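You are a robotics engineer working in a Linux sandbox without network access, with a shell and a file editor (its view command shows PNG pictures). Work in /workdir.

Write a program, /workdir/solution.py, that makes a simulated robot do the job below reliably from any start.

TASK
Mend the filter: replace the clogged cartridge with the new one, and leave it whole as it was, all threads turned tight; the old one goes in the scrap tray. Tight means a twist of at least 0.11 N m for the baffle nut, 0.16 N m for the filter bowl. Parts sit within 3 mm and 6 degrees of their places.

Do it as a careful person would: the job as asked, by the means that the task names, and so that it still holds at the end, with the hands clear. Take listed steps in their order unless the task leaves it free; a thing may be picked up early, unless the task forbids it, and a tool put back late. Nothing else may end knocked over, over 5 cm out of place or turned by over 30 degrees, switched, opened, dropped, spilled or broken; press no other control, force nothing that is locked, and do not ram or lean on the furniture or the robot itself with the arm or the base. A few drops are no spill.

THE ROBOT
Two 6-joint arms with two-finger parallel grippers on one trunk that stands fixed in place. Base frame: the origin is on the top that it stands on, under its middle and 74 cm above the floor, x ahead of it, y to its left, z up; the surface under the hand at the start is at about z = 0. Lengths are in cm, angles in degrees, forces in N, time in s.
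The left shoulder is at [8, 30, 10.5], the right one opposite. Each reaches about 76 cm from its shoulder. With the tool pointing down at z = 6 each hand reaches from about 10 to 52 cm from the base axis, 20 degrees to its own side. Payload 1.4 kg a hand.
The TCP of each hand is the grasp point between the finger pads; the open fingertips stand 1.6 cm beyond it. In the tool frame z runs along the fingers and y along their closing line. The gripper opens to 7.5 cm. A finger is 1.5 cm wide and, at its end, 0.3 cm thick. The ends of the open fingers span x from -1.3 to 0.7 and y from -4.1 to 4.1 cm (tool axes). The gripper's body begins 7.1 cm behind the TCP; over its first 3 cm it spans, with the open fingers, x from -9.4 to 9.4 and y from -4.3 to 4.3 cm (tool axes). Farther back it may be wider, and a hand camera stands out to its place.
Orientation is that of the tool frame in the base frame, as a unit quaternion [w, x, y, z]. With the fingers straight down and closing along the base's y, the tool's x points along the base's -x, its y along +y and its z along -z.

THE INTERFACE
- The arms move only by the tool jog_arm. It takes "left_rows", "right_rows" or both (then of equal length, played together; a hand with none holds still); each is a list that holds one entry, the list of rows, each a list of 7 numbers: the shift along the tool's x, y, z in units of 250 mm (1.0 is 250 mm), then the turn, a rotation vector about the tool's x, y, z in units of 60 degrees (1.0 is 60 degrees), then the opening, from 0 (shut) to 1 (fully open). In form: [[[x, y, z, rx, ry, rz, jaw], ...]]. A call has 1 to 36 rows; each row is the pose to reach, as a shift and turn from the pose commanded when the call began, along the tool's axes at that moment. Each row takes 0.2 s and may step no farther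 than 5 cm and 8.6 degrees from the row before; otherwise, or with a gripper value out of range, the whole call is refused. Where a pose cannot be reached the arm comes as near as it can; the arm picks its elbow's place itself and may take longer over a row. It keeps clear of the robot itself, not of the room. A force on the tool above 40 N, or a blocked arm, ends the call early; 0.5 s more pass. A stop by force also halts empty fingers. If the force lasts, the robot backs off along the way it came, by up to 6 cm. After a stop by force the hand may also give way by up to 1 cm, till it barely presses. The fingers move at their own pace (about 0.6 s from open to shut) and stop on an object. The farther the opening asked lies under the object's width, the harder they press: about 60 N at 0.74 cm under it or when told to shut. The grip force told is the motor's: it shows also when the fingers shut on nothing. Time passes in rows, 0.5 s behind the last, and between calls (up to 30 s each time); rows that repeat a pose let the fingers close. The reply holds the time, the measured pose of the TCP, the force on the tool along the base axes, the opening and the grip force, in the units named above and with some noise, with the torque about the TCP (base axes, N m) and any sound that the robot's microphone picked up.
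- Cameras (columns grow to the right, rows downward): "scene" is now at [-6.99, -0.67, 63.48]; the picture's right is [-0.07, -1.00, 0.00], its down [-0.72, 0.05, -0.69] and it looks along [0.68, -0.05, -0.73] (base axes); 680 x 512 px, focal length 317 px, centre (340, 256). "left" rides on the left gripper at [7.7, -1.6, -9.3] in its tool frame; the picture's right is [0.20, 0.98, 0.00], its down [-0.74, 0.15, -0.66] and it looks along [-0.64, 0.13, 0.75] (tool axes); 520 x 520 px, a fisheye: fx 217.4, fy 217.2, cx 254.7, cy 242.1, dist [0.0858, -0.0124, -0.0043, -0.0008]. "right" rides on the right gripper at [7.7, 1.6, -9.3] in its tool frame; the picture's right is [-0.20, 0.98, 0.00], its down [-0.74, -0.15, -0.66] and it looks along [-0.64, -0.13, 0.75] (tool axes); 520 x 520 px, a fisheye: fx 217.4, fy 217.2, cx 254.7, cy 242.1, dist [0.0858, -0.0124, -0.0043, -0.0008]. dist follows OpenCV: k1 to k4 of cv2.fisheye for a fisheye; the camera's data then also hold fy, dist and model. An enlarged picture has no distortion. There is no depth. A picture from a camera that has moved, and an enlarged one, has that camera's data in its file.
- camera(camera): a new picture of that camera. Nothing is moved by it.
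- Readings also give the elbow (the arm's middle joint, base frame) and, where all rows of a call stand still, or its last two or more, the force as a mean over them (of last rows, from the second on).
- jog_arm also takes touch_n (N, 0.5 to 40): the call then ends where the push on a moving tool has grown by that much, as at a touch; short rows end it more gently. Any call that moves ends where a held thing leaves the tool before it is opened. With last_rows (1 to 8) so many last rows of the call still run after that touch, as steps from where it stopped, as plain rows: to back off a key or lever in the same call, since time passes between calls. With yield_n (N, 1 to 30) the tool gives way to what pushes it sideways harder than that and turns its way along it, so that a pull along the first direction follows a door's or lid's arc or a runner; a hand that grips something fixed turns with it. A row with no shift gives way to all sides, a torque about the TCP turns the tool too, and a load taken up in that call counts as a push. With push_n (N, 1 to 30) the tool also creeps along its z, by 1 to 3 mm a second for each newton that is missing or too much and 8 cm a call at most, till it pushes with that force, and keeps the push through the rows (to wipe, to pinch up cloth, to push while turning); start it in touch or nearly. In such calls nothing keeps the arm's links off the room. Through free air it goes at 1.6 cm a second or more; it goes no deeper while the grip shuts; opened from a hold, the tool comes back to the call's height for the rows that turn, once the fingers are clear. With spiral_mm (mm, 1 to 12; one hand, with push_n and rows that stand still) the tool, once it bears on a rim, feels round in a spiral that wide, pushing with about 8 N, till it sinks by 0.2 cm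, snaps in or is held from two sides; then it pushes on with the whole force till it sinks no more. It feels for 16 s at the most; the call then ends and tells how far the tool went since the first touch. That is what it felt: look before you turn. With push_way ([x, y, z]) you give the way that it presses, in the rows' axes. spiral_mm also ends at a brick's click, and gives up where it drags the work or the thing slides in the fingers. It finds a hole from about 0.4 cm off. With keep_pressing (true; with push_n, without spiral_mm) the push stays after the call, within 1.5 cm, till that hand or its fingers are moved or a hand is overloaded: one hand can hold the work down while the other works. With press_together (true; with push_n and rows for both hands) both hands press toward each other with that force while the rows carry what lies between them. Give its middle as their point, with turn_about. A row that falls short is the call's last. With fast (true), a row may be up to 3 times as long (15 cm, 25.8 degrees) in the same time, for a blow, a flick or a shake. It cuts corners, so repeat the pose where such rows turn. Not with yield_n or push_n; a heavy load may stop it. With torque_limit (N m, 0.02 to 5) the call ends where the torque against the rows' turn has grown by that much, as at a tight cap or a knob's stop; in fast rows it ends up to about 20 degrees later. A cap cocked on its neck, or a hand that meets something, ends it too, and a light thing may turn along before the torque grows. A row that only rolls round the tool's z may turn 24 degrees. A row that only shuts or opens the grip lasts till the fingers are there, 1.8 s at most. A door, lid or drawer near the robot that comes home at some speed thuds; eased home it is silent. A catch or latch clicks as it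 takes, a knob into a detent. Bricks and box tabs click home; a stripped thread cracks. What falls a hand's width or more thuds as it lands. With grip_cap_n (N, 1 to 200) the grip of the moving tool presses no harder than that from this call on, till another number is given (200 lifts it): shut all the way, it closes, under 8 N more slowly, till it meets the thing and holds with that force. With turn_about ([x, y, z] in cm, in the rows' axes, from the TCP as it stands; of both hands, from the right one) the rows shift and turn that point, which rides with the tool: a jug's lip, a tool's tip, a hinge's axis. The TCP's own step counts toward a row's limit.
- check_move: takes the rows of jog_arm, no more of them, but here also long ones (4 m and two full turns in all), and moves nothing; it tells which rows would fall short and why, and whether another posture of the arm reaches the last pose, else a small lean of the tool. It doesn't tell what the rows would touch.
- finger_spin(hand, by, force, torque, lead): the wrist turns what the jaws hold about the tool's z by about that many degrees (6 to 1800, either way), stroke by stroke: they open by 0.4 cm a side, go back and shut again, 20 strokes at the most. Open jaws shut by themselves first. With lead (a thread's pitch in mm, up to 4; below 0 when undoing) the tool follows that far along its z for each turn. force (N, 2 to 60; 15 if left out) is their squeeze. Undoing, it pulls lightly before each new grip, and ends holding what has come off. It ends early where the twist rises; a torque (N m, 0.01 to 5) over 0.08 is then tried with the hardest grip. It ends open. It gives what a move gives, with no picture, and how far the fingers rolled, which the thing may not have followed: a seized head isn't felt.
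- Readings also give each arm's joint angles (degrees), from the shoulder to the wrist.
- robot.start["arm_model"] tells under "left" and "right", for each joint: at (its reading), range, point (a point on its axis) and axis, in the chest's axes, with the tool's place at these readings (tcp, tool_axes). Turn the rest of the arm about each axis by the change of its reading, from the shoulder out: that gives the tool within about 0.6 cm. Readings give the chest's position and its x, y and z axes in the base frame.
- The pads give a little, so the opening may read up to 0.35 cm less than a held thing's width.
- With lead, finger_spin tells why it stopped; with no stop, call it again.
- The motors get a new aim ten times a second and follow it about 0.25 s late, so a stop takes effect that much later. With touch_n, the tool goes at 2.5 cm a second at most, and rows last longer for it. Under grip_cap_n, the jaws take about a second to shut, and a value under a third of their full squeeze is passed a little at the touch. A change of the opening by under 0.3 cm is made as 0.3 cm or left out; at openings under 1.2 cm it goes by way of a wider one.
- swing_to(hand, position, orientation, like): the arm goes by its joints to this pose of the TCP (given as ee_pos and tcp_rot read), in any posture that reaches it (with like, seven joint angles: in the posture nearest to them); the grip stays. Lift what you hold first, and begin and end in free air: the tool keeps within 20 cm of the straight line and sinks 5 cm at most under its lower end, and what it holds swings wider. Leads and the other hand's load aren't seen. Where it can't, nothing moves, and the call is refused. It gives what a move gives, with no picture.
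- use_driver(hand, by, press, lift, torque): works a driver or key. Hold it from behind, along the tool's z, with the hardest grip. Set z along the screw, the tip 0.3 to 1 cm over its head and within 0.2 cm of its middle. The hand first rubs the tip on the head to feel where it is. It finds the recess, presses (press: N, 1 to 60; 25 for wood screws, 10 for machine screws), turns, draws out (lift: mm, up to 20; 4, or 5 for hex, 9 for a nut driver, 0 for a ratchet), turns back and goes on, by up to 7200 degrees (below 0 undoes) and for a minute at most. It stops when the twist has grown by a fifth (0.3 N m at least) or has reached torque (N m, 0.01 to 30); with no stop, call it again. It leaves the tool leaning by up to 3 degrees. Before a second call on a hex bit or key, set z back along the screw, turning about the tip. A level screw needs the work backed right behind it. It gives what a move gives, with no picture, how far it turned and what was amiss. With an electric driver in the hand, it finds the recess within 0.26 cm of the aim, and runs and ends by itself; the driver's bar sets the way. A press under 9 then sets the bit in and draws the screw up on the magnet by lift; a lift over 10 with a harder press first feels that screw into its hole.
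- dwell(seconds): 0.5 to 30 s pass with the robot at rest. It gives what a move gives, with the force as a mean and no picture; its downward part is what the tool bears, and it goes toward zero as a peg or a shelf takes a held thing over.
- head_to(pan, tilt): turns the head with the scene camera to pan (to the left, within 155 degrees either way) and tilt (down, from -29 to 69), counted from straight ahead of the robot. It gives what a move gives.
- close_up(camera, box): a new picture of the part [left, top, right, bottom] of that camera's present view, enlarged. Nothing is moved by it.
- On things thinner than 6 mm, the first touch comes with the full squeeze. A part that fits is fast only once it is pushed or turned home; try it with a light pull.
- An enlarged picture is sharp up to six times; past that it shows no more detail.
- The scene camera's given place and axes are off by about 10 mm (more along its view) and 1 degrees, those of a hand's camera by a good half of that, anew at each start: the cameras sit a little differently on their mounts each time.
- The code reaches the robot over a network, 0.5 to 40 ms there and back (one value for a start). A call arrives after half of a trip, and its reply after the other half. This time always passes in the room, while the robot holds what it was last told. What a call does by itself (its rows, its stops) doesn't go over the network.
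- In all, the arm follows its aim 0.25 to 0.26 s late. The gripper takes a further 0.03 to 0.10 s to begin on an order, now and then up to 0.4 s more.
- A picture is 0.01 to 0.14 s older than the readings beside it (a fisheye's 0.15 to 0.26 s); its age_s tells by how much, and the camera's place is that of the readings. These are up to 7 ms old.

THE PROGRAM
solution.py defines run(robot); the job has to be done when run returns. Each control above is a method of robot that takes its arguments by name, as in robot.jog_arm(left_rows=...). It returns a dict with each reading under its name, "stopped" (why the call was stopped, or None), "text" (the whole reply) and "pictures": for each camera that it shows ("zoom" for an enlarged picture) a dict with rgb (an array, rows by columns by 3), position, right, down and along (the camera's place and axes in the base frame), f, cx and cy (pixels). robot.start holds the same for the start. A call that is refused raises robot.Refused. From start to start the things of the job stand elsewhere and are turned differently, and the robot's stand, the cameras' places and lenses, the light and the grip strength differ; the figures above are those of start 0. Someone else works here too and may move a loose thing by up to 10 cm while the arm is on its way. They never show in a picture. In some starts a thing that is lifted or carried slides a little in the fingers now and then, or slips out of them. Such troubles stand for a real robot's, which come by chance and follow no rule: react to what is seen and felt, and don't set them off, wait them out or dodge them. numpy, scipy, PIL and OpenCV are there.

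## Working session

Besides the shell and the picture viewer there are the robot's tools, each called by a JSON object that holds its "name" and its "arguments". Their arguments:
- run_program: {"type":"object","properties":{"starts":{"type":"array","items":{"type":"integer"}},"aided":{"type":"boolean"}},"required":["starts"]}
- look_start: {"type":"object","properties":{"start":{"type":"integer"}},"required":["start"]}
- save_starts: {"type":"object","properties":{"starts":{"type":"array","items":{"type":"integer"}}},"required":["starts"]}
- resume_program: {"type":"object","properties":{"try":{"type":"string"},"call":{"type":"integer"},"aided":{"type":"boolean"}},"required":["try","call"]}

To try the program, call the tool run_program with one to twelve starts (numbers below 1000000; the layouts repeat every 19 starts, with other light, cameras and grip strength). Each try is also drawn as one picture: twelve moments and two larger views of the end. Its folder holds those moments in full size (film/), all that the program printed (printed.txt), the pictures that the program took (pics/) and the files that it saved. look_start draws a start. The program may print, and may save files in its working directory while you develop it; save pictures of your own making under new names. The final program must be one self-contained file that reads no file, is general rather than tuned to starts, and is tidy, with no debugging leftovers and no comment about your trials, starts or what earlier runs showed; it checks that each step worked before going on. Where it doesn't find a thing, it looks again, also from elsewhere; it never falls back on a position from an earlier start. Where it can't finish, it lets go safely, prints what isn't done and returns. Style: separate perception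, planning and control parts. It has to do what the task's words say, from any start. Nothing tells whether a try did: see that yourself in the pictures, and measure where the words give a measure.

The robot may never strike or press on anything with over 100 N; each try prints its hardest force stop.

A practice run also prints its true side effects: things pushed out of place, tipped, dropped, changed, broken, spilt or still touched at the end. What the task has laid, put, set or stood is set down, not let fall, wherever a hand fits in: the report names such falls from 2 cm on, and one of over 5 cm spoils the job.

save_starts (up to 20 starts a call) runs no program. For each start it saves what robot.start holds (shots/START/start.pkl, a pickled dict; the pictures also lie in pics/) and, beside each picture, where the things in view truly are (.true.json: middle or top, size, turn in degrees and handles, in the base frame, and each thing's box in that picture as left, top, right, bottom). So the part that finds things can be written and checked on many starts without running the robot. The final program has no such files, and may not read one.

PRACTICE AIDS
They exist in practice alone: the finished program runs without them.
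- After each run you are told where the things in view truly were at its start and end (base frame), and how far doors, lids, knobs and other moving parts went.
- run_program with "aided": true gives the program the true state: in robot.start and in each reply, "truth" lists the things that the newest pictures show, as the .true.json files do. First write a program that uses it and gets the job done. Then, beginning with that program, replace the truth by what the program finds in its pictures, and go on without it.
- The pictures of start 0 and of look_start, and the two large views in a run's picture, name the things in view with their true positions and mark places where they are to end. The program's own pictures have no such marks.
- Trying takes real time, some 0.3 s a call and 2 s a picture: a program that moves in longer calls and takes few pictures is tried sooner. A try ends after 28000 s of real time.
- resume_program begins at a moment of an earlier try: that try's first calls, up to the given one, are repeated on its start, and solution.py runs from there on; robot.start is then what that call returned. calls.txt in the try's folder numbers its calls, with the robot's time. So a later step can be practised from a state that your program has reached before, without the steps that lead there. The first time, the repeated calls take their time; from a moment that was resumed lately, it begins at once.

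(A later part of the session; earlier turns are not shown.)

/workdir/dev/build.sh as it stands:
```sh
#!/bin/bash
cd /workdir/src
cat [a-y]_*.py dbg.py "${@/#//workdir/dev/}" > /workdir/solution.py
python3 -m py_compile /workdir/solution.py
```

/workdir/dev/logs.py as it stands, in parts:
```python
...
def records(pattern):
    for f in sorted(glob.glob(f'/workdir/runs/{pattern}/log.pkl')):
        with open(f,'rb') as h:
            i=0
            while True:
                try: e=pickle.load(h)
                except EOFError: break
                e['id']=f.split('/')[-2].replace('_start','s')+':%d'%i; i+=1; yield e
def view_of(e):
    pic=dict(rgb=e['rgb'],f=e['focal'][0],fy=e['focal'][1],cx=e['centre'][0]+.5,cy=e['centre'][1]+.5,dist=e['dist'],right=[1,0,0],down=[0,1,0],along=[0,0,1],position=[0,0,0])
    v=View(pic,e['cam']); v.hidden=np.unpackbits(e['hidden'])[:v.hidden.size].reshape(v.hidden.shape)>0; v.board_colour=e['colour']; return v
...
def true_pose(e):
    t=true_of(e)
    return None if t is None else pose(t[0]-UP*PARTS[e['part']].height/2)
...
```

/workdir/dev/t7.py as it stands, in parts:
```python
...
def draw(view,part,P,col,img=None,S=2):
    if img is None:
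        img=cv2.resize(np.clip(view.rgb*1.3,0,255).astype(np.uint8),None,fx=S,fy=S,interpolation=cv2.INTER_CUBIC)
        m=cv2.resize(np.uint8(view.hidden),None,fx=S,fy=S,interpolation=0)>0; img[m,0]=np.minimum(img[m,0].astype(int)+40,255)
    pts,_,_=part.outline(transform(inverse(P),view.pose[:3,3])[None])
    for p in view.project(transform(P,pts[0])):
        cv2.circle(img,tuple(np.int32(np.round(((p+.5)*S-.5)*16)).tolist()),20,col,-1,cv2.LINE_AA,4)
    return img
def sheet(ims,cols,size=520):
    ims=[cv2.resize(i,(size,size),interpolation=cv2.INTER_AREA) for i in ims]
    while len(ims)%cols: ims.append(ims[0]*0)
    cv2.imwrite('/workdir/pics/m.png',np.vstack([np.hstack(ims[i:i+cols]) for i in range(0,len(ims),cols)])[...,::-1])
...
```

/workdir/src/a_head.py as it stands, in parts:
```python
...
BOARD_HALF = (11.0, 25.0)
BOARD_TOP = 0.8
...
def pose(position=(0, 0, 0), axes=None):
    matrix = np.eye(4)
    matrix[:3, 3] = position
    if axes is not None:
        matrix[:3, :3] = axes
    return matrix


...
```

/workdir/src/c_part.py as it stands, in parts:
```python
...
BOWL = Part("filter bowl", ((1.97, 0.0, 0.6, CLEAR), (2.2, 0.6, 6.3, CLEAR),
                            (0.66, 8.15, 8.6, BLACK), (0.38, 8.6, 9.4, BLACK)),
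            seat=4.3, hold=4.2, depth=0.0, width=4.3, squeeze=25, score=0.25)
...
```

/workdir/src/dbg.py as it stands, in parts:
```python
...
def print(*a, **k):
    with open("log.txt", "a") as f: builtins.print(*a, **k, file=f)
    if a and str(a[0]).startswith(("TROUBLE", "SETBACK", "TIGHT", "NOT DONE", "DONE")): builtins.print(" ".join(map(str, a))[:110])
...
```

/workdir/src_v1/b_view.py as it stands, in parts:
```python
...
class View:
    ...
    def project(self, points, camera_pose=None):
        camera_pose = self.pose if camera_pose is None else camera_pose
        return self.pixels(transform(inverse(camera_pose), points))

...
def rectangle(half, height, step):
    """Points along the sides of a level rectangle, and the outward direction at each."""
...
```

```bash
cd /workdir; for s in 0 1 2 3 4 6 7 8 9 12 13 14; do echo "== $s"; awk '/STEP take_off bowl guard/{exit} {print}' runs/031_start$s/log.txt | grep -E "^   [lr] t[0-9]+ 1 " | awk '/^   l/ && / w 4\.[0-9]|w 5\./{on=1} on{print}' | sed -E 's/.*   ([lr]) t.*F ([-0-9. ]+) Tz [-0-9.]+ w ([0-9.]+) ([0-9]+)(.*)/\1(\2)\5/' | sed -E 's/stopped in.*limit at/STOP/; s/\(the read.*stop\)//' | tr '\n' ' ' | cut -c1-620; echo; done
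```

```text
== 0
l(0 0 0.2)  l(2 -1 -1.5)  r(0 1 5.0)  l(1 -0 -3.4)  r(-1 -1 8.8)  l(-3 2 -9.3)  r(-1 -1 13.3)  l(1 2 -10.8)  r(-1 -3 14.5)  l(-2 3 -15.3)  r(-1 -6 20.3)  l(-1 4 -15.3)  r(-1 -7 21.7)  l(-2 7 -13.9)  r(0 -9 23.8)  l(-7 9 -16.0)  r(-1 -11 31.0)  l(-11 15 -10.2) STOP 42 N  r(-0 -14 37.8) STOP 42 N  l(1 0 1.8)  r(2 -0 1.4)  

== 1
l(-1 1 0.4)  l(-0 0 -2.0)  r(3 1 6.0)  l(-3 1 -5.7)  r(1 -0 8.5)  l(-2 2 -7.7)  r(1 -1 11.2)  l(-3 4 -10.1)  r(2 -5 15.9)  l(-2 3 -8.6)  r(0 -6 18.3)  l(-5 6 -11.7)  r(1 -7 21.2)  l(-3 5 -11.2)  r(-1 -8 23.5)  l(-7 12 -11.2)  r(0 -14 29.0)  l(-6 13 -10.1)  r(0 -16 33.0)  l(2 0 -2.0) STOP 44 N  r(-1 -2 5.8) STOP 44 N  l(-1 1 -0.1)  r(1 1 2.6)  

== 2
l(-0 -0 0.3)  l(-1 -2 -4.9)  r(0 -1 6.0)  l(1 -3 -6.7)  r(1 0 9.5)  l(4 -2 -8.7)  r(-2 -2 11.7)  l(1 -2 -12.9)  r(-2 -2 14.8)  l(4 -0 -13.0)  r(-1 -4 18.0)  l(-6 5 -7.0) heard: pop !heard: pop r(-1 -9 21.6) heard: pop !heard: pop l(1 -0 0.5)  r(-0 -0 -0.8)  

== 3
l(-0 0 1.1)  l(2 -1 -2.7)  r(-2 0 4.4)  l(-1 -0 -8.7)  r(-0 -1 9.3)  l(-1 1 -11.0)  r(-2 -1 10.7)  l(-1 3 -13.2)  r(-1 -3 15.3)  l(-2 2 -12.6)  r(-1 -5 19.8)  l(-3 5 -16.4)  r(-3 -7 21.8)  l(-1 4 -14.2)  r(-1 -6 22.9)  l(-4 8 -18.3)  r(-3 -9 28.1)  l(-7 11 -16.1)  r(-3 -11 32.5)  l(-12 16 -8.9) STOP 42 N  r(-3 -14 37.4) STOP 42 N  l(-1 1 2.2)  r(-1 -0 1.5)  

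== 4
l(0 1 0.8)  l(-1 0 -7.2)  r(-4 -0 5.8)  l(0 -1 -8.7)  r(-1 -1 9.7)  l(-1 1 -9.2)  r(1 -2 13.0)  l(-4 4 -10.1)  r(1 -5 16.9)  l(-3 4 -7.5)  r(1 -6 20.1)  l(-7 10 -9.1)  r(-2 -6 23.1)  l(-8 10 -12.9)  r(0 -8 23.8)  l(-8 13 -10.9)  r(1 -11 31.5)  l(-12 16 -3.4) STOP 44 N  r(1 -14 37.0) STOP 44 N  l(-0 1 1.1)  r(-1 -0 0.0)  

== 6
l(0 -1 0.5)  l(-2 1 -5.0)  r(-0 -0 4.5)  l(-1 -1 -5.8)  r(-0 -1 7.9)  l(0 -2 -7.9)  r(0 -2 12.0)  l(-0 -0 -12.8)  r(-0 -4 15.6)  l(-1 1 -13.3)  r(0 -4 17.9)  l(-5 8 -5.9) heard: pop !heard: pop r(-0 -8 20.6) heard: pop !heard: pop l(0 0 -0.1)  r(-1 -0 -1.1)  

== 7
l(-1 0 0.5)  l(-1 -1 -4.9)  r(1 0 6.9)  l(-1 0 -8.7)  r(0 -0 10.3)  l(0 -2 -9.5)  r(-1 1 11.0)  l(0 -1 -10.4)  r(-2 -1 14.2)  l(-3 2 -12.4)  r(-1 -2 18.3)  l(1 1 -11.0)  r(-2 -6 20.5)  l(-2 7 -12.2)  r(0 -10 23.9)  l(-9 11 -12.4)  r(-1 -12 30.8)  l(-5 11 -5.5)  r(-1 -14 33.6)  l(1 0 -0.2) STOP 42 N  r(-2 -4 6.2) STOP 42 N  l(1 0 1.1)  r(-1 0 -0.4) right hand out of reach, approached as far as the arm can: row 1 (row 1: the arm can't take that pose from this posture; short by 0.0 cm and 4.0 degrees) 

== 8
l(0 0 0.3)  l(-1 2 -4.0)  r(-3 -1 4.1)  l(1 1 -5.0)  r(0 -1 8.9)  l(-2 2 -6.4)  r(0 -3 13.2)  l(-3 2 -11.6)  r(-2 -3 14.2)  l(0 1 -12.2)  r(-3 -5 18.0)  l(-2 4 -13.4)  r(-3 -6 21.5)  l(-6 8 -7.8) heard: pop !heard: pop r(-2 -9 23.1) heard: pop !heard: pop l(-0 0 0.3)  r(3 0 -0.1)  

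== 9
l(-0 0 0.0)  l(-1 -1 -3.3)  r(1 4 4.8)  l(2 -2 -7.2)  r(-1 0 7.3)  l(1 -1 -10.0)  r(2 1 11.3)  l(2 -1 -14.7)  r(-0 -0 13.3)  l(-2 4 -13.0)  r(-0 -2 16.7)  l(-2 3 -16.4)  r(-2 -4 20.0)  l(3 2 -13.9)  r(-0 -6 21.7)  l(-3 6 -12.4)  r(-2 -7 26.0)  l(-2 10 -14.2)  r(-2 -12 31.8)  l(-13 21 -8.8) STOP 43 N  r(-3 -17 37.6) STOP 43 N  l(-0 1 1.7)  r(1 1 4.7)  

== 12
l(-1 -1 0.1)  l(0 -1 -4.0)  r(1 -0 5.2)  l(-1 -1 -8.9)  r(0 -1 8.0)  l(-2 -1 -10.9)  r(-2 -3 11.0)  l(3 1 -8.3)  r(0 -2 14.8)  l(-3 -0 -16.4)  r(-1 -5 17.8)  l(-1 1 -14.1)  r(-2 -7 21.0)  l(-2 3 -17.8)  r(-1 -6 22.2)  l(-2 6 -15.6)  r(-3 -10 24.9)  l(-1 8 -15.3)  r(-3 -13 31.3)  l(-12 9 -19.0) heard: pop / STOP 40 N  !heard: pop r(-2 -14 35.1) heard: pop / STOP 40 N  !heard: pop l(-0 1 1.6)  r(1 1 3.8)  

== 13
l(1 0 0.9)  l(-1 1 -2.4)  r(-3 -3 5.5)  l(3 -0 -6.2)  r(-1 -2 9.7)  l(-0 0 -10.1)  r(-1 -4 13.0)  l(1 0 -10.9)  r(-2 -5 15.8)  l(-1 1 -16.2)  r(-1 -5 19.0)  l(-2 2 -18.6)  r(-1 -7 21.8)  l(-2 4 -19.3)  r(-2 -8 22.4)  l(-1 5 -18.6)  r(-3 -10 26.7)  l(-2 8 -17.5)  r(-4 -14 31.6)  l(-9 9 -16.3)  r(-2 -13 33.6)  l(-1 1 -1.7) STOP 44 N  r(-2 -6 8.8) STOP 44 N  l(-1 1 1.8)  r(-0 1 2.3)  

== 14
l(1 -1 0.2)  l(-0 -0 -3.7)  r(1 -1 6.5)  l(-2 0 -8.2)  r(0 -2 9.1)  l(3 -1 -7.8)  r(-1 -4 12.2)  l(-3 1 -12.6)  r(-2 -4 16.1)  l(-0 1 -10.8)  r(-0 -5 18.7)  l(-5 6 -12.2)  r(-1 -7 21.5)  l(-4 5 -16.2)  r(-1 -6 22.6)  l(-5 7 -15.4)  r(-2 -9 28.0)  l(-6 9 -12.4)  r(-2 -13 32.5)  l(-7 10 -12.0) STOP 40 N  r(-3 -15 36.5) STOP 40 N  l(-0 0 0.2)  r(-1 0 -0.3) right hand out of reach, approached as far as the arm can: row 1 (row 1: the arm can't take that pose from this posture; short by 0.0 cm and 4.0 degrees) 
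```

```bash
cd /workdir; cat runs/029_start5/printed.txt | cut -c1-200; grep -n "push_n\|keep_pressing\|yield_n" dev/*.py src_old/* src_v1/* 2>/dev/null | cut -c1-160
```

```text
l dq [-0.  -0.1 -0.2 -0.9 -1.2 -0.2] tau [-0.1  0.2  0.3  0.3  0.2  0.1] F [ 0. -0.  0.] T [-0.24, -0.11, -0.04] 
r dq [-0.1  0.5  0.3  2.1  1.7  0.2] tau [ 0.  -0.1  0.  -0.1  0.  -0.1] F [0. 0. 0.] T [-0.05, 0.12, 0.01] 
l dq [-0.  -0.2 -0.4 -1.9 -2.  -0.1] tau [-0.1  0.1  0.2  0.2  0.1  0.1] F [ 0. -0.  0.] T [-0.12, -0.07, -0.04] 
r dq [-0.   0.7  0.7  2.9  2.6  0.1] tau [ 0.1 -0.1 -0.  -0.1 -0.  -0.1] F [0. 0. 0.] T [-0.08, 0.11, -0.04] 
l dq [-0.  -0.3 -0.7 -2.8 -3.  -0.2] tau [-0.   0.1  0.2  0.2  0.1  0. ] F [ 0. -0.  0.] T [-0.1, -0.05, -0.02] 
r dq [-0.   1.   0.4  5.1  4.2 -0.5] tau [ 0.1 -0.1 -0.1 -0.1 -0.  -0.2] F [0. 0. 0.] T [-0.09, 0.19, -0.04] 
l dq [-0.  -0.2 -1.  -3.9 -3.8 -0. ] tau [-0.1 -0.2 -0.  -0.1  0.2 -0.1] F [ 0. -0.  0.] T [-0.09, 0.21, -0.11] 
r dq [-0.   1.2  0.6  5.8  5.1 -0.6] tau [-0.1 -0.2 -0.1 -0.2  0.  -0.1] F [0. 0. 0.] T [-0.21, 0.13, 0.12] 
l dq [-0.1 -0.3 -1.1 -5.2 -4.9 -0.1] tau [-0.2  0.   0.2  0.1  0.3 -0. ] F [ 0. -0.  0.] T [-0.31, 0.04, -0.14] 
r dq [ 0.1  1.4  0.7  6.5  6.6 -0.5] tau [ 0.1 -0.1 -0.1 -0.1 -0.1 -0.2] F [0. 0. 0.] T [-0.12, 0.18, -0.07] 
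l dq [ 0.1 -0.3 -1.1 -6.6 -5.7 -0. ] tau [-0.1  0.1  0.2  0.1  0.4 -0.1] F [ 0. -0.  0.] T [-0.41, 0.04, -0.09] 
r dq [ 0.1  1.4  1.3  6.7  7.8 -0.6] tau [ 0.1 -0.1 -0.  -0.1 -0.  -0.2] F [0. 0. 0.] T [-0.1, 0.15, -0.05] 
l dq [ 0.2 -0.  -1.1 -7.5 -5.9 -0.1] tau [-0.1 -0.1  0.  -0.  -0.2  0.1] F [ 0. -0.  0.] T [0.31, 0.06, -0.06] heard: pop !heard: pop
r dq [ 0.2  1.7  1.   7.7  8.8 -1. ] tau [-0.1 -0.2 -0.1 -0.2  0.1 -0.2] F [0. 0. 0.] T [-0.14, 0.18, 0.09] heard: pop !heard: pop
[ -2. -17. 114.  60.  36. -60.]
```

```bash
cd /workdir; echo "== 6"; tail -42 runs/031_start6/log.txt | cut -c1-200; echo "== 4"; awk '/STEP take_off bowl guard/{on=1} on{print}' runs/031_start4/log.txt | head -24 | cut -c1-200
```

```text
== 6
   l t209 1 [-0.21 -0.46 8.84 y-101 l20 s0] lag [-0.01 -0.04 -0.05|-0.3 -0.2 -0.2] F 0 -0 -0.0 Tz 0.01 w 5.55 0 
   l t210 1 [-0.24 -0.44 8.84 y-101 l20 s0] lag [-0.04 -0.02 -0.05|-0.3 0.0 -0.3] F -1 0 0.1 Tz -0.03 w 4.25 22 
   l t215 18 [0.06 -0.14 8.96 y19 l21 s0] lag [0.26 0.30 -0.01|0.9 -1.0 -0.2] F -2 4 -3.4 Tz -0.04 w 4.25 22 
  fix l [0.08 0.02 -0.02|0.1 0.1 0.0] sd 0.07
   l t216 1 [-0.05 -0.32 8.96 y20 l20 s0] lag [0.07 0.09 0.02|0.3 -0.3 0.1] F -1 2 -1.2 Tz 0.04 w 5.45 0 
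   l t220 18 [-0.30 -0.60 9.11 y-100 l20 s0] lag [-0.10 -0.16 0.15|-0.3 -0.0 0.1] F -3 1 -0.5 Tz 0.03 w 5.45 0 
  fix l [-0.11 -0.08 -0.00|0.1 -0.4 -0.1] sd 0.29
  CONFIRM filter bowl [-0.19 -0.45  4.77] score 0.53 ERR [-0.19 -0.45 -0.03] y27.0 t0
   l t222 1 [-0.20 -0.29 8.84 y-100 l20 s-0] lag [-0.01 0.16 -0.12|-0.0 0.0 0.1] F -0 -0 0.7 Tz 0.03 w 5.45 0 
   l t223 1 [-0.16 -0.55 8.94 y-100 l20 s0] lag [0.03 -0.10 -0.02|-0.1 -0.1 -0.0] F -2 2 -0.4 Tz 0.01 w 5.45 0 
   l t224 1 [-0.25 -0.51 8.98 y-100 l20 s0] lag [-0.07 -0.06 0.02|0.2 -0.1 -0.0] F -1 1 -0.7 Tz 0.01 w 5.45 0 
   l t225 1 [-0.14 -0.39 9.01 y-100 l20 s-0] lag [0.05 0.06 0.04|0.1 0.2 0.1] F -2 1 -1.1 Tz 0.01 w 5.45 0 
   l t227 1 [-0.22 -0.40 8.97 y-100 l20 s-0] lag [-0.03 0.05 -0.00|0.2 0.4 0.0] F -1 1 -0.2 Tz 0.01 w 4.25 23 
   l t231 18 [0.20 -0.11 9.08 y20 l21 s0] lag [0.39 0.35 0.04|0.9 -1.2 -0.1] F -1 4 -0.4 Tz -0.1 w 4.25 22 
   l t232 1 [0.04 -0.28 9.06 y19 l21 s-0] lag [0.23 0.18 0.03|0.1 -0.6 -0.3] F 1 0 -0.6 Tz 0.0 w 5.45 0 
   l t237 18 [-0.31 -0.54 9.05 y-100 l20 s-0] lag [-0.11 -0.09 0.02|-0.1 0.4 0.4] F -2 2 -0.8 Tz 0.03 w 5.45 0 
   l t238 1 [-0.26 -0.62 9.07 y-100 l20 s-0] lag [-0.06 -0.17 0.04|-0.3 0.2 0.3] F -0 0 1.2 Tz 0.01 w 4.25 22 
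   l t243 18 [0.34 -0.10 9.21 y19 l22 s1] lag [0.54 0.35 0.10|1.1 -1.3 -0.3] F -1 4 0.0 Tz -0.04 w 4.25 22 
   l t244 1 [-0.09 -0.31 9.00 y19 l20 s0] lag [0.10 0.14 -0.10|0.3 -0.3 -0.4] F 2 -2 0.7 Tz 0.01 w 5.55 0 
   l t248 18 [-0.32 -0.55 9.28 y-100 l20 s-0] lag [-0.13 -0.10 0.18|-0.2 0.3 0.3] F -3 2 -1.1 Tz 0.03 w 5.55 0 
   l t250 1 [-0.26 -0.57 9.18 y-100 l20 s-0] lag [-0.07 -0.12 0.08|-0.2 0.4 0.2] F 1 -1 0.4 Tz 0.06 w 4.25 23 
   l t254 18 [0.29 -0.06 9.20 y20 l22 s0] lag [0.48 0.39 0.09|0.8 -1.4 0.2] F -0 4 0.1 Tz 0.02 w 4.25 22 
   l t255 1 [-0.10 -0.36 9.12 y20 l21 s0] lag [0.09 0.09 0.01|0.4 -0.4 0.1] F -1 3 -1.5 Tz 0.02 w 5.45 0 
   l t259 18 [-0.40 -0.61 9.08 y-100 l20 s-0] lag [-0.21 -0.16 -0.02|-0.4 0.4 0.1] F -3 2 -0.8 Tz 0.01 w 5.45 0 
   l t261 1 [-0.33 -0.62 9.11 y-100 l21 s-0] lag [-0.14 -0.17 0.01|-0.6 0.1 0.2] F 1 -1 1.1 Tz 0.01 w 4.2 22 
   l t264 9 [0.85 -1.38 9.57 y-41 l23 s-0] lag [1.04 -0.93 0.51|-2.5 -2.5 -0.5] F 3 -2 3.2 Tz -0.07 w 3.02 16 
TROUBLE the filter bowl slipped out of the fingers t264
  fix l [0.07 0.07 0.06|-0.2 -0.1 -0.0] sd 0.12
  TRUE bowl guard [-6.1 12.1  3.7] -77.0 0
  TRUE filter bowl [-1.2  0.5 10. ] -28.0 9
  TRUE baffle nut [-1.1  0.5  9.5] -90.0 9
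  TRUE cartridge [ 2.8 16.2  2.5] -144.0 0
  TRUE clogged cartridge [-0.7  0.3  7.1] -90.0 9
  TRUE filter head [-0.5  0.3  5.6] -90.0 9
  TRUE scrap tray [  4.5 -17.5   2.2] -90.0 0
  TRUE bowl guard [-6.1 12.1  3.7] -77.0 0
  TRUE filter bowl [-1.2  0.5 10. ] -28.0 9
  TRUE baffle nut [-1.1  0.5  9.5] -90.0 9
  TRUE cartridge [ 2.8 16.2  2.5] -144.0 0
  TRUE clogged cartridge [-0.7  0.3  7.1] -90.0 9
  TRUE filter head [-0.5  0.3  5.6] -90.0 9
  TRUE scrap tray [  4.5 -17.5   2.2] -90.0 0
== 4
STEP take_off bowl guard t67 cpu 3 head (array([0. , 0. , 5.2]), -90.0, 0)
PLAN bowl guard left lean 20 yaw -49 merit 1.00
   r t73 24 [-0.75 -36.84 22.77 y0 l28 s-0] lag [0.09 0.02 -0.23|-0.0 -0.1 0.1] F -1 1 -1.6 Tz 0.04 w 3.0 0 
   l t76 10 [-0.10 0.18 16.47 y-49 l20 s0] lag [-0.04 -0.08 0.08|-0.3 -0.3 -0.3] F -2 3 -1.9 Tz -0.02 w 7.45 0 
  fix l [-0.04 0.06 0.28|0.3 -0.0 -0.0] sd 0.13
  CONFIRM bowl guard [0.06 0.1  5.  ] score 0.55 ERR [0.06 0.1  0.  ] y-89.0 t0
   l t77 1 [0.03 0.24 16.37 y-49 l20 s0] lag [-0.03 0.13 -0.04|0.2 0.0 0.1] F -1 2 -1.0 Tz 0.01 w 7.45 0 
   l t79 14 [0.08 0.05 15.20 y-49 l20 s0] lag [0.00 0.02 5.55|0.1 0.2 0.1] F -2 2 -1.6 Tz -0.01 w 7.45 0 stopped in row 4 (left hand): TOUCH
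   l t80 3 [0.09 0.17 15.03 y-49 l20 s0] lag [0.01 0.12 -0.03|0.1 0.1 0.1] F 1 -2 0.9 Tz 0.0 w 7.45 0 
   l t82 3 [0.10 0.22 14.90 y-49 l20 s-0] lag [0.03 0.17 -0.02|0.2 0.2 0.2] F 1 -1 1.2 Tz 0.0 w 7.45 0 
   l t83 3 [0.07 0.18 14.77 y-49 l20 s-0] lag [-0.00 0.13 -0.01|0.2 0.2 0.1] F 2 -2 1.1 Tz -0.02 w 7.45 0 
   l t86 11 [0.04 0.08 9.75 y-49 l20 s0] lag [-0.02 -0.02 0.16|0.1 -0.1 0.1] F 1 -1 1.3 Tz -0.01 w 7.45 0 
  fix l [0.08 0.07 0.01|-0.1 -0.0 -0.0] sd 0.13
  CONFIRM bowl guard [0.1 0.2 5. ] score 0.54 ERR [0.1 0.2 0. ] y-89.0 t0
   l t88 1 [0.16 0.21 9.49 y-49 l20 s0] lag [0.06 0.02 -0.10|0.0 -0.1 0.1] F 1 -1 1.0 Tz -0.04 w 7.45 0 
   l t89 1 [0.10 0.20 9.50 y-49 l20 s-0] lag [0.01 0.00 -0.09|-0.4 0.0 -0.1] F 1 -1 -0.5 Tz 0.0 w 7.45 0 
   l t90 1 [0.09 0.13 9.78 y-49 l20 s-0] lag [-0.01 -0.07 0.18|-0.2 -0.0 -0.1] F -2 2 -1.3 Tz 0.03 w 7.45 0 
   l t91 1 [0.05 0.21 9.54 y-49 l20 s0] lag [-0.05 0.01 -0.06|0.2 0.1 -0.2] F 1 -1 0.8 Tz -0.02 w 7.45 0 
   l t93 1 [0.06 0.12 9.57 y-49 l20 s0] lag [-0.04 -0.08 -0.04|0.1 0.0 0.1] F -0 1 0.3 Tz 0.0 w 5.02 31 
  fix l [0.01 0.05 0.02|0.0 0.1 -0.1] sd 0.12
   l t94 3 [0.04 0.18 9.96 y-49 l20 s0] lag [-0.02 0.03 -0.33|0.2 0.1 -0.1] F -0 1 -4.8 Tz -0.01 w 5.02 32 
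  fix l [0.01 -0.03 -0.08|0.1 0.0 0.1] sd 0.13
  RISE 0.20 [0.  0.  5.4]
   l t97 10 [-0.07 0.42 19.41 y-49 l19 s0] lag [-0.12 0.24 0.09|0.3 0.3 0.1] F -3 3 -5.7 Tz 0.01 w 5.02 31 
```

```bash
cd /workdir; echo "== 2"; awk '/STEP put_on baffle/{on=1} on{print}' runs/031_start2/log.txt | grep -v "^   [lr] " | head -24 | cut -c1-170; echo "== 12"; awk '/STEP put_on baffle/{on=1} on{print}' runs/031_start12/log.txt | head -30 | cut -c1-170
```

```text
== 2
STEP put_on baffle nut t693 cpu 15 head (array([0. , 0. , 5.2]), -90.0, 0)
PLAN baffle nut left lean 20 yaw 14 merit 1.00
  fix l [0.19 0.19 -0.09|-0.2 -0.1 -0.2] sd 0.14
  CONFIRM baffle nut [-7.2  20.71  0.8 ] score 0.02 ERR [-5.1   1.31 -0.05] y-152.0 t0
  SEARCH baffle nut [-1.83 19.42  0.8 ] score 0.41 ERR [ 0.27  0.02 -0.05] y-152.0 t0
PLAN baffle nut left lean 20 yaw 97 merit 0.36
  fix l [-0.24 -0.19 0.13|-0.6 -0.2 0.1] sd 0.05
  CONFIRM baffle nut [-2.57 19.21  0.8 ] score 0.09 ERR [-0.47 -0.19 -0.05] y-152.0 t0
  SEARCH baffle nut [-1.37 10.88  0.8 ] score 0.21 ERR [ 0.73 -8.52 -0.05] y-152.0 t0
  SEARCH baffle nut [-2.15 19.31  0.8 ] score 0.48 ERR [-0.05 -0.09 -0.05] y-152.0 t0
PLAN baffle nut left lean 20 yaw 97 merit 0.50
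  fix l [-0.02 0.01 0.00|-0.0 -0.0 0.0] sd 0.05
  CONFIRM baffle nut [-3.12 20.09  0.8 ] score 0.08 ERR [-1.02  0.69 -0.05] y-152.0 t0
  SEARCH baffle nut [-1.43 10.95  0.8 ] score 0.19 ERR [ 0.67 -8.45 -0.05] y-152.0 t0
  SEARCH baffle nut [-2.16 19.33  0.8 ] score 0.48 ERR [-0.06 -0.07 -0.05] y-152.0 t0
PLAN baffle nut left lean 20 yaw 97 merit 0.50
  fix l [-0.00 -0.04 0.04|0.0 -0.0 -0.1] sd 0.05
  CONFIRM baffle nut [-2.13 19.34  0.8 ] score 0.10 ERR [-0.03 -0.06 -0.05] y-152.0 t0
  SEARCH baffle nut [-1.4 10.9  0.8] score 0.19 ERR [ 0.7  -8.5  -0.05] y-152.0 t0
  SEARCH baffle nut [-2.17 19.33  0.8 ] score 0.48 ERR [-0.07 -0.07 -0.05] y-152.0 t0
PLAN baffle nut left lean 20 yaw 97 merit 0.50
  fix l [-0.00 -0.01 -0.03|0.0 -0.0 -0.0] sd 0.05
  CONFIRM baffle nut [-3.17 19.54  0.8 ] score 0.09 ERR [-1.07  0.14 -0.05] y-152.0 t0
  SEARCH baffle nut [-1.37 10.86  0.8 ] score 0.19 ERR [ 0.73 -8.54 -0.05] y-152.0 t0
== 12
STEP put_on baffle nut t631 cpu 15 head (array([0. , 0. , 5.2]), -89.0, 0)
PLAN baffle nut left lean 20 yaw 14 merit 1.00
   l t636 18 [-8.07 20.88 5.08 y15 l20 s0] lag [-0.09 0.08 0.08|0.3 0.1 0.5] F 0 -1 0.9 Tz 0.0 w 4.7 0 
  fix l [0.06 -0.01 0.04|-0.1 0.1 -0.0] sd 0.15
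  CONFIRM baffle nut [-7.63 20.87  0.8 ] score 0.49 ERR [ 0.37  0.07 -0.05] y29.0 t0
   l t638 5 [-7.98 20.80 4.01 y14 l20 s0] lag [0.02 0.02 1.02|0.1 0.2 0.4] F 1 -0 1.0 Tz -0.06 w 4.7 0 left hand out of reach, approached as far as the arm can: row 4 (ro
  fix l [0.01 0.06 0.03|0.1 -0.0 0.2] sd 0.14
  CONFIRM baffle nut [-7.59 20.87  0.8 ] score 0.52 ERR [ 0.41  0.07 -0.05] y29.0 t0
   l t639 1 [-7.99 20.85 4.02 y15 l20 s0] lag [-0.02 0.08 1.04|0.2 0.2 0.5] F -0 -0 1.1 Tz -0.03 w 4.7 0 left hand out of reach, approached as far as the arm can: row 1 (
   l t640 1 [-7.99 20.85 4.02 y15 l20 s0] lag [-0.02 0.08 1.03|0.2 0.2 0.5] F -0 -0 0.3 Tz 0.0 w 4.7 0 left hand out of reach, approached as far as the arm can: row 1 (ro
   l t640 1 [-7.99 20.84 4.01 y15 l20 s0] lag [-0.02 0.07 1.03|0.2 0.2 0.5] F -0 -0 0.4 Tz 0.01 w 4.7 0 left hand out of reach, approached as far as the arm can: row 1 (r
   l t641 1 [-8.00 20.84 4.01 y15 l20 s0] lag [-0.03 0.07 1.03|0.2 0.2 0.5] F -0 -0 0.1 Tz 0.02 w 4.7 0 left hand out of reach, approached as far as the arm can: row 1 (r
   l t644 1 [-8.03 20.82 4.00 y14 l20 s0] lag [-0.06 0.05 1.02|0.2 -0.1 0.4] F -0 -0 -0.2 Tz 0.0 w 0.0 0 
TROUBLE the fingers missed the baffle nut t644
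  fix l [0.05 0.01 -0.01|-0.2 0.0 -0.0] sd 0.18
  TRUE bowl guard [-2.5 12.4  3.7] -65.0 0
  TRUE filter bowl [ 6.3 21.   5.5] 124.0 0
  TRUE baffle nut [-7.9 20.8  1.6] 29.0 0
  TRUE cartridge [0.  0.1 6.6] 71.0 0
  TRUE clogged cartridge [  4.1 -17.5   2.9] -62.0 0
  TRUE filter head [0.  0.  5.2] -89.0 0
  TRUE scrap tray [  4.5 -17.5   2.2] -90.0 0
  TRUE bowl guard [-2.5 12.4  3.7] -65.0 0
  TRUE filter bowl [ 6.3 21.   5.5] 124.0 0
  TRUE baffle nut [-7.9 20.8  1.6] 29.0 0
  TRUE cartridge [0.  0.1 6.6] 71.0 0
  TRUE clogged cartridge [  4.1 -17.5   2.9] -62.0 0
  TRUE filter head [0.  0.  5.2] -89.0 0
  TRUE scrap tray [  4.5 -17.5   2.2] -90.0 0
```

```bash
cd /workdir; grep -h "out of reach" runs/031_start*/log.txt | sed -E 's/.*(left|right) hand out of reach[^(]*\(row [0-9]+: //' | sed -E 's/[0-9]+\.[0-9]+/N/g' | cut -c1-90| sort | uniq -c; grep -h "out of reach" runs/031_start12/log.txt | cut -c1-400 | tail -3; for s in 2 12; do echo == $s; awk '/STEP take_off clogged/{exit} {print}' runs/031_start$s/log.txt | tail -22 | cut -c1-260; done; ls runs/031_start12 | head -20
```

```text
      5 joint 4 at its end (1 is at the shoulder); short by N cm and N degrees)
      2 the arm can't take that pose from this posture; short by N cm and N degrees)
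      5 the arm would meet the robot's body; short by N cm and N degrees)
   l t640 1 [-7.99 20.85 4.02 y15 l20 s0] lag [-0.02 0.08 1.03|0.2 0.2 0.5] F -0 -0 0.3 Tz 0.0 w 4.7 0 left hand out of reach, approached as far as the arm can: row 1 (row 1: the arm would meet the robot's body; short by 1.1 cm and 1.0 degrees)
   l t640 1 [-7.99 20.84 4.01 y15 l20 s0] lag [-0.02 0.07 1.03|0.2 0.2 0.5] F -0 -0 0.4 Tz 0.01 w 4.7 0 left hand out of reach, approached as far as the arm can: row 1 (row 1: the arm would meet the robot's body; short by 1.0 cm and 1.0 degrees)
   l t641 1 [-8.00 20.84 4.01 y15 l20 s0] lag [-0.03 0.07 1.03|0.2 0.2 0.5] F -0 -0 0.1 Tz 0.02 w 4.7 0 left hand out of reach, approached as far as the arm can: row 1 (row 1: the arm would meet the robot's body; short by 1.0 cm and 1.0 degrees)
== 2
   l t552 1 [-0.04 0.40 11.09 y-91 l20 s-0] lag [0.00 0.02 0.01|-0.1 0.1 0.2] F -2 1 0.7 Tz 0.02 w 2.38 26 
   l t555 9 [-0.40 0.14 11.06 y-32 l20 s0] lag [-0.03 -0.07 -0.02|-0.1 -0.3 -0.6] F 2 -1 0.6 Tz -0.02 w 2.38 27 
  fix l [0.06 0.07 0.02|-0.0 0.1 0.2] sd 0.09
   l t557 3 [-0.36 0.23 11.86 y-31 l20 s-0] lag [-0.01 0.04 0.08|0.0 0.1 0.1] F -1 1 -1.8 Tz -0.01 w 2.38 26 
  fix l [-0.05 -0.05 -0.06|0.0 -0.1 -0.1] sd 0.06
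  RISE 0.00 [-0.1  0.   5.2]
   l t558 1 [-0.40 0.17 12.60 y-32 l20 s0] lag [-0.00 -0.02 -0.09|0.0 -0.0 -0.1] F -2 1 -1.6 Tz -0.04 w 2.38 26 
   l t563 18 [-7.99 20.86 4.03 y15 l20 s0] lag [-0.12 -0.04 0.05|0.4 0.4 0.8] F 0 -0 1.0 Tz 0.01 w 2.38 26 
  fix l [0.34 -0.12 -0.04|-0.1 -0.0 -0.0] sd 0.11
  HOLD baffle nut [ 0.07  0.05 -0.06] [2.  0.1] score 0.62 expected ERR [ 0.61  0.15 -0.15] y-161.0 t0 fit ERR [ 0.67  0.19 -0.21] y-161.0 t0
   l t564 1 [-7.88 20.92 3.85 y14 l20 s-0] lag [-0.01 0.00 -0.13|-0.0 -0.0 -0.2] F 2 -0 0.7 Tz -0.02 w 2.38 27 
   l t565 2 [-7.95 20.91 3.38 y14 l20 s-0] lag [-0.08 -0.00 0.10|-0.0 -0.0 -0.1] F 0 -1 0.8 Tz 0.01 w 2.38 26 
   l t567 3 [-7.92 20.93 3.33 y14 l20 s-0] lag [0.02 0.02 0.10|-0.0 -0.0 -0.0] F 0 -1 0.8 Tz 0.04 w 2.38 27 
   l t568 3 [-7.87 20.93 3.19 y14 l20 s-0] lag [0.07 0.02 0.11|0.0 -0.1 -0.1] F -0 0 0.8 Tz -0.02 w 2.38 26 
   l t570 3 [-7.86 20.98 3.04 y14 l20 s-0] lag [0.06 0.06 0.11|0.0 -0.1 -0.2] F -0 -0 1.0 Tz 0.06 w 2.38 26 
   l t571 3 [-7.84 21.04 2.82 y14 l20 s-0] lag [0.07 0.12 0.03|0.0 -0.1 -0.2] F -0 -1 2.2 Tz 0.04 w 2.38 26 
   l t573 3 [-7.86 20.97 2.83 y14 l20 s-0] lag [0.04 0.06 0.19|0.0 -0.1 -0.2] F 1 0 4.4 Tz -0.01 w 2.38 26 
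set down at -0.16
   l t574 1 [-7.70 20.34 2.85 y14 l20 s-2] lag [0.21 -0.57 0.19|-2.0 -0.6 0.0] F -0 -3 6.8 Tz 0.02 w 4.58 0 
   l t575 2 [-7.79 20.70 4.69 y14 l20 s-1] lag [-0.09 0.36 -0.29|1.5 0.2 0.2] F 0 0 -1.3 Tz 0.01 w 4.59 0 
  fix l [0.00 -0.03 -0.00|-0.1 0.0 0.0] sd 0.15
  CONFIRM baffle nut [-7.69 21.    0.8 ] score 0.59 ERR [ 0.41  0.1  -0.05] y-162.0 t0
== 12
   l t530 1 [-0.05 0.54 11.03 y-90 l20 s-0] lag [0.02 0.08 -0.05|0.1 0.1 0.3] F 0 -0 0.1 Tz 0.03 w 3.0 30 
   l t532 9 [-0.41 0.20 11.09 y-31 l20 s-0] lag [-0.01 -0.07 0.01|-0.1 0.0 -0.6] F 2 -1 0.9 Tz -0.03 w 3.0 29 
  fix l [0.01 -0.01 -0.02|0.0 -0.0 0.1] sd 0.05
   l t534 3 [-0.34 0.15 11.73 y-30 l20 s-0] lag [0.05 -0.03 -0.05|-0.1 -0.3 0.2] F -1 1 -1.2 Tz -0.01 w 3.0 29 
  fix l [-0.04 0.03 -0.01|-0.1 -0.0 -0.2] sd 0.06
  RISE 0.00 [0.  0.  5.2]
   l t535 1 [-0.41 0.14 12.70 y-31 l20 s-0] lag [-0.03 -0.02 0.02|0.0 0.1 -0.1] F -0 1 -2.0 Tz -0.02 w 3.0 29 
   l t540 18 [-8.04 21.00 4.19 y15 l20 s0] lag [-0.18 0.09 0.21|0.4 0.4 0.4] F -0 -0 0.9 Tz -0.01 w 3.0 29 
  fix l [0.48 0.08 -0.25|-0.2 -0.3 -0.2] sd 0.12
  HOLD baffle nut [0.25 0.08 0.07] [ 0.9 -0.2] score 0.60 expected ERR [ 0.43  0.1  -0.31] y29.0 t0 fit ERR [ 0.65  0.23 -0.23] y29.0 t0
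   l t541 1 [-7.82 20.88 4.00 y14 l20 s0] lag [0.05 -0.03 -0.03|0.1 -0.3 -0.1] F 2 -0 0.9 Tz 0.0 w 3.0 30 
   l t543 2 [-7.89 20.91 3.32 y14 l20 s0] lag [-0.01 0.00 0.04|0.0 0.3 -0.1] F 0 -1 1.2 Tz -0.01 w 3.0 30 
   l t544 3 [-7.86 20.90 3.12 y14 l20 s-0] lag [0.03 -0.01 -0.06|-0.1 0.0 -0.0] F -0 -0 1.3 Tz -0.03 w 3.0 29 
   l t546 3 [-7.96 20.87 3.01 y14 l20 s0] lag [-0.07 -0.04 -0.04|-0.0 0.1 0.1] F 1 0 0.2 Tz 0.02 w 3.0 30 
   l t547 3 [-7.86 20.84 2.86 y14 l20 s-0] lag [0.03 -0.07 -0.04|-0.1 0.1 -0.1] F -1 0 0.8 Tz -0.01 w 3.0 29 
   l t549 3 [-7.92 20.81 2.74 y14 l20 s-0] lag [-0.04 -0.10 -0.02|-0.1 0.1 -0.1] F 0 -0 0.4 Tz 0.01 w 3.0 29 
   l t550 3 [-7.92 20.92 2.66 y14 l20 s-0] lag [-0.04 0.01 0.04|-0.3 -0.1 0.1] F 1 -1 5.7 Tz 0.0 w 3.0 30 
set down at -0.33
   l t552 1 [-7.91 20.92 2.68 y14 l20 s-0] lag [-0.02 0.01 0.06|-0.3 -0.1 0.1] F -0 0 -0.2 Tz 0.0 w 4.59 0 
   l t553 2 [-7.89 20.86 4.79 y14 l20 s-0] lag [0.02 -0.06 -0.21|0.0 -0.0 -0.1] F 0 0 -1.0 Tz 0.01 w 4.59 0 
  fix l [0.13 0.11 -0.14|-0.1 -0.3 -0.1] sd 0.14
  CONFIRM baffle nut [-7.61 20.89  0.8 ] score 0.49 ERR [ 0.39  0.09 -0.05] y29.0 t0
calls.txt
film
film.png
log.pkl
log.txt
pics
printed.txt
solution.py
```

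```bash
cd /workdir; cat dev/t7.py; awk '/STEP take_off filter bowl/{on=1} on{print}' runs/031_start6/log.txt | grep -E "fix|CONFIRM" | cut -c1-150
```

```text
import sys;sys.path.insert(0,'/workdir')
from solution import *
import json,time
def load(path):
    d=json.load(open(path+'.json')); d['rgb']=cv2.imread(path+'.png')[...,::-1]; return d
def draw(view,part,P,col,img=None,S=2):
    if img is None:
        img=cv2.resize(np.clip(view.rgb*1.3,0,255).astype(np.uint8),None,fx=S,fy=S,interpolation=cv2.INTER_CUBIC)
        m=cv2.resize(np.uint8(view.hidden),None,fx=S,fy=S,interpolation=0)>0; img[m,0]=np.minimum(img[m,0].astype(int)+40,255)
    pts,_,_=part.outline(transform(inverse(P),view.pose[:3,3])[None])
    for p in view.project(transform(P,pts[0])):
        cv2.circle(img,tuple(np.int32(np.round(((p+.5)*S-.5)*16)).tolist()),20,col,-1,cv2.LINE_AA,4)
    return img
def sheet(ims,cols,size=520):
    ims=[cv2.resize(i,(size,size),interpolation=cv2.INTER_AREA) for i in ims]
    while len(ims)%cols: ims.append(ims[0]*0)
    cv2.imwrite('/workdir/pics/m.png',np.vstack([np.hstack(ims[i:i+cols]) for i in range(0,len(ims),cols)])[...,::-1])
if __name__=='__main__':
    L=pickle.load(open('/workdir/runs/008_start5/log.pkl','rb'))
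    ims=[]
    fm={s:load(f'/workdir/runs/008_start5/pics/000_{s}') for s in('left','right')}
    for e in L:
        if e['name'] not in('nipple pre','guard pre','above'): continue
        for pic in (dict(fm[e['side']],rgb=e['view']),e['zoom']):
            v=View(pic,e['tool']@e['mount']); v.hide_fingers(e['tool'],e['width'])
            t=time.time();P,s=fit_part(v,GUARD,pose([0,0,5]),[2.5,2.5,1.5,0,0])
            print(e['name'],P[:3,3].round(2),round(s,2),round(time.time()-t,2))
            ims.append(draw(v,GUARD,P,(0,255,0),draw(v,GUARD,pose([0,0,5]),(255,0,0))))
    sheet(ims,3)
  fix l [-0.03 0.01 0.01|0.1 -0.3 0.0] sd 0.09
  CONFIRM filter bowl [-0.05 -0.07  4.3 ] score 0.44 ERR [-0.05 -0.07  0.  ] y-89.0 t0
  fix l [0.08 0.14 0.04|0.1 0.3 0.1] sd 0.12
  CONFIRM filter bowl [ 0.17 -0.06  4.3 ] score 0.48 ERR [ 0.17 -0.06  0.  ] y-89.0 t0
  fix l [0.07 -0.08 -0.00|-0.1 -0.2 0.0] sd 0.30
  CONFIRM filter bowl [-0.1  -0.41  4.3 ] score 0.48 ERR [-0.1  -0.41  0.  ] y-89.0 t0
  fix l [0.17 0.04 -0.06|0.5 0.1 0.3] sd 0.07
  fix l [-0.03 0.00 -0.02|-0.0 -0.1 -0.1] sd 0.30
  CONFIRM filter bowl [-0.07 -0.3   4.37] score 0.53 ERR [-0.07 -0.3  -0.03] y29.0 t0
  fix l [-0.42 -0.57 -0.02|-0.1 -1.4 -0.1] sd 0.29
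  CONFIRM filter bowl [-0.2  -0.44  4.7 ] score 0.53 ERR [-0.2  -0.44  0.  ] y-93.0 t0
  fix l [0.08 0.02 -0.02|0.1 0.1 0.0] sd 0.07
  fix l [-0.11 -0.08 -0.00|0.1 -0.4 -0.1] sd 0.29
  CONFIRM filter bowl [-0.19 -0.45  4.77] score 0.53 ERR [-0.19 -0.45 -0.03] y27.0 t0
  fix l [0.07 0.07 0.06|-0.2 -0.1 -0.0] sd 0.12
```

```bash
cd /workdir; dev/build.sh; cat > dev/t19.py <<'E'
from logs import *
ims=[]
for e in records('031_start6'):
    if e['name']=='confirm' and e['part']=='filter bowl':
        v=view_of(e); P=e['place']; T=true_pose(e)
        img=draw(v,BOWL,P,(0,255,0),draw(v,BOWL,T,(255,0,0)))
        pts,_=rectangle(BOARD_HALF,BOARD_TOP,0.5)
        for p in v.project(pts): cv2.circle(img,tuple(np.int32(p*2).tolist()),2,(255,255,0),-1)
        ims.append(img); print(e['id'],e['t'],P[:3,3],v.pose[:3,3])
sheet(ims[:6],3,640)
E
cd dev; python3 t19.py
```

```text
(no output)
```

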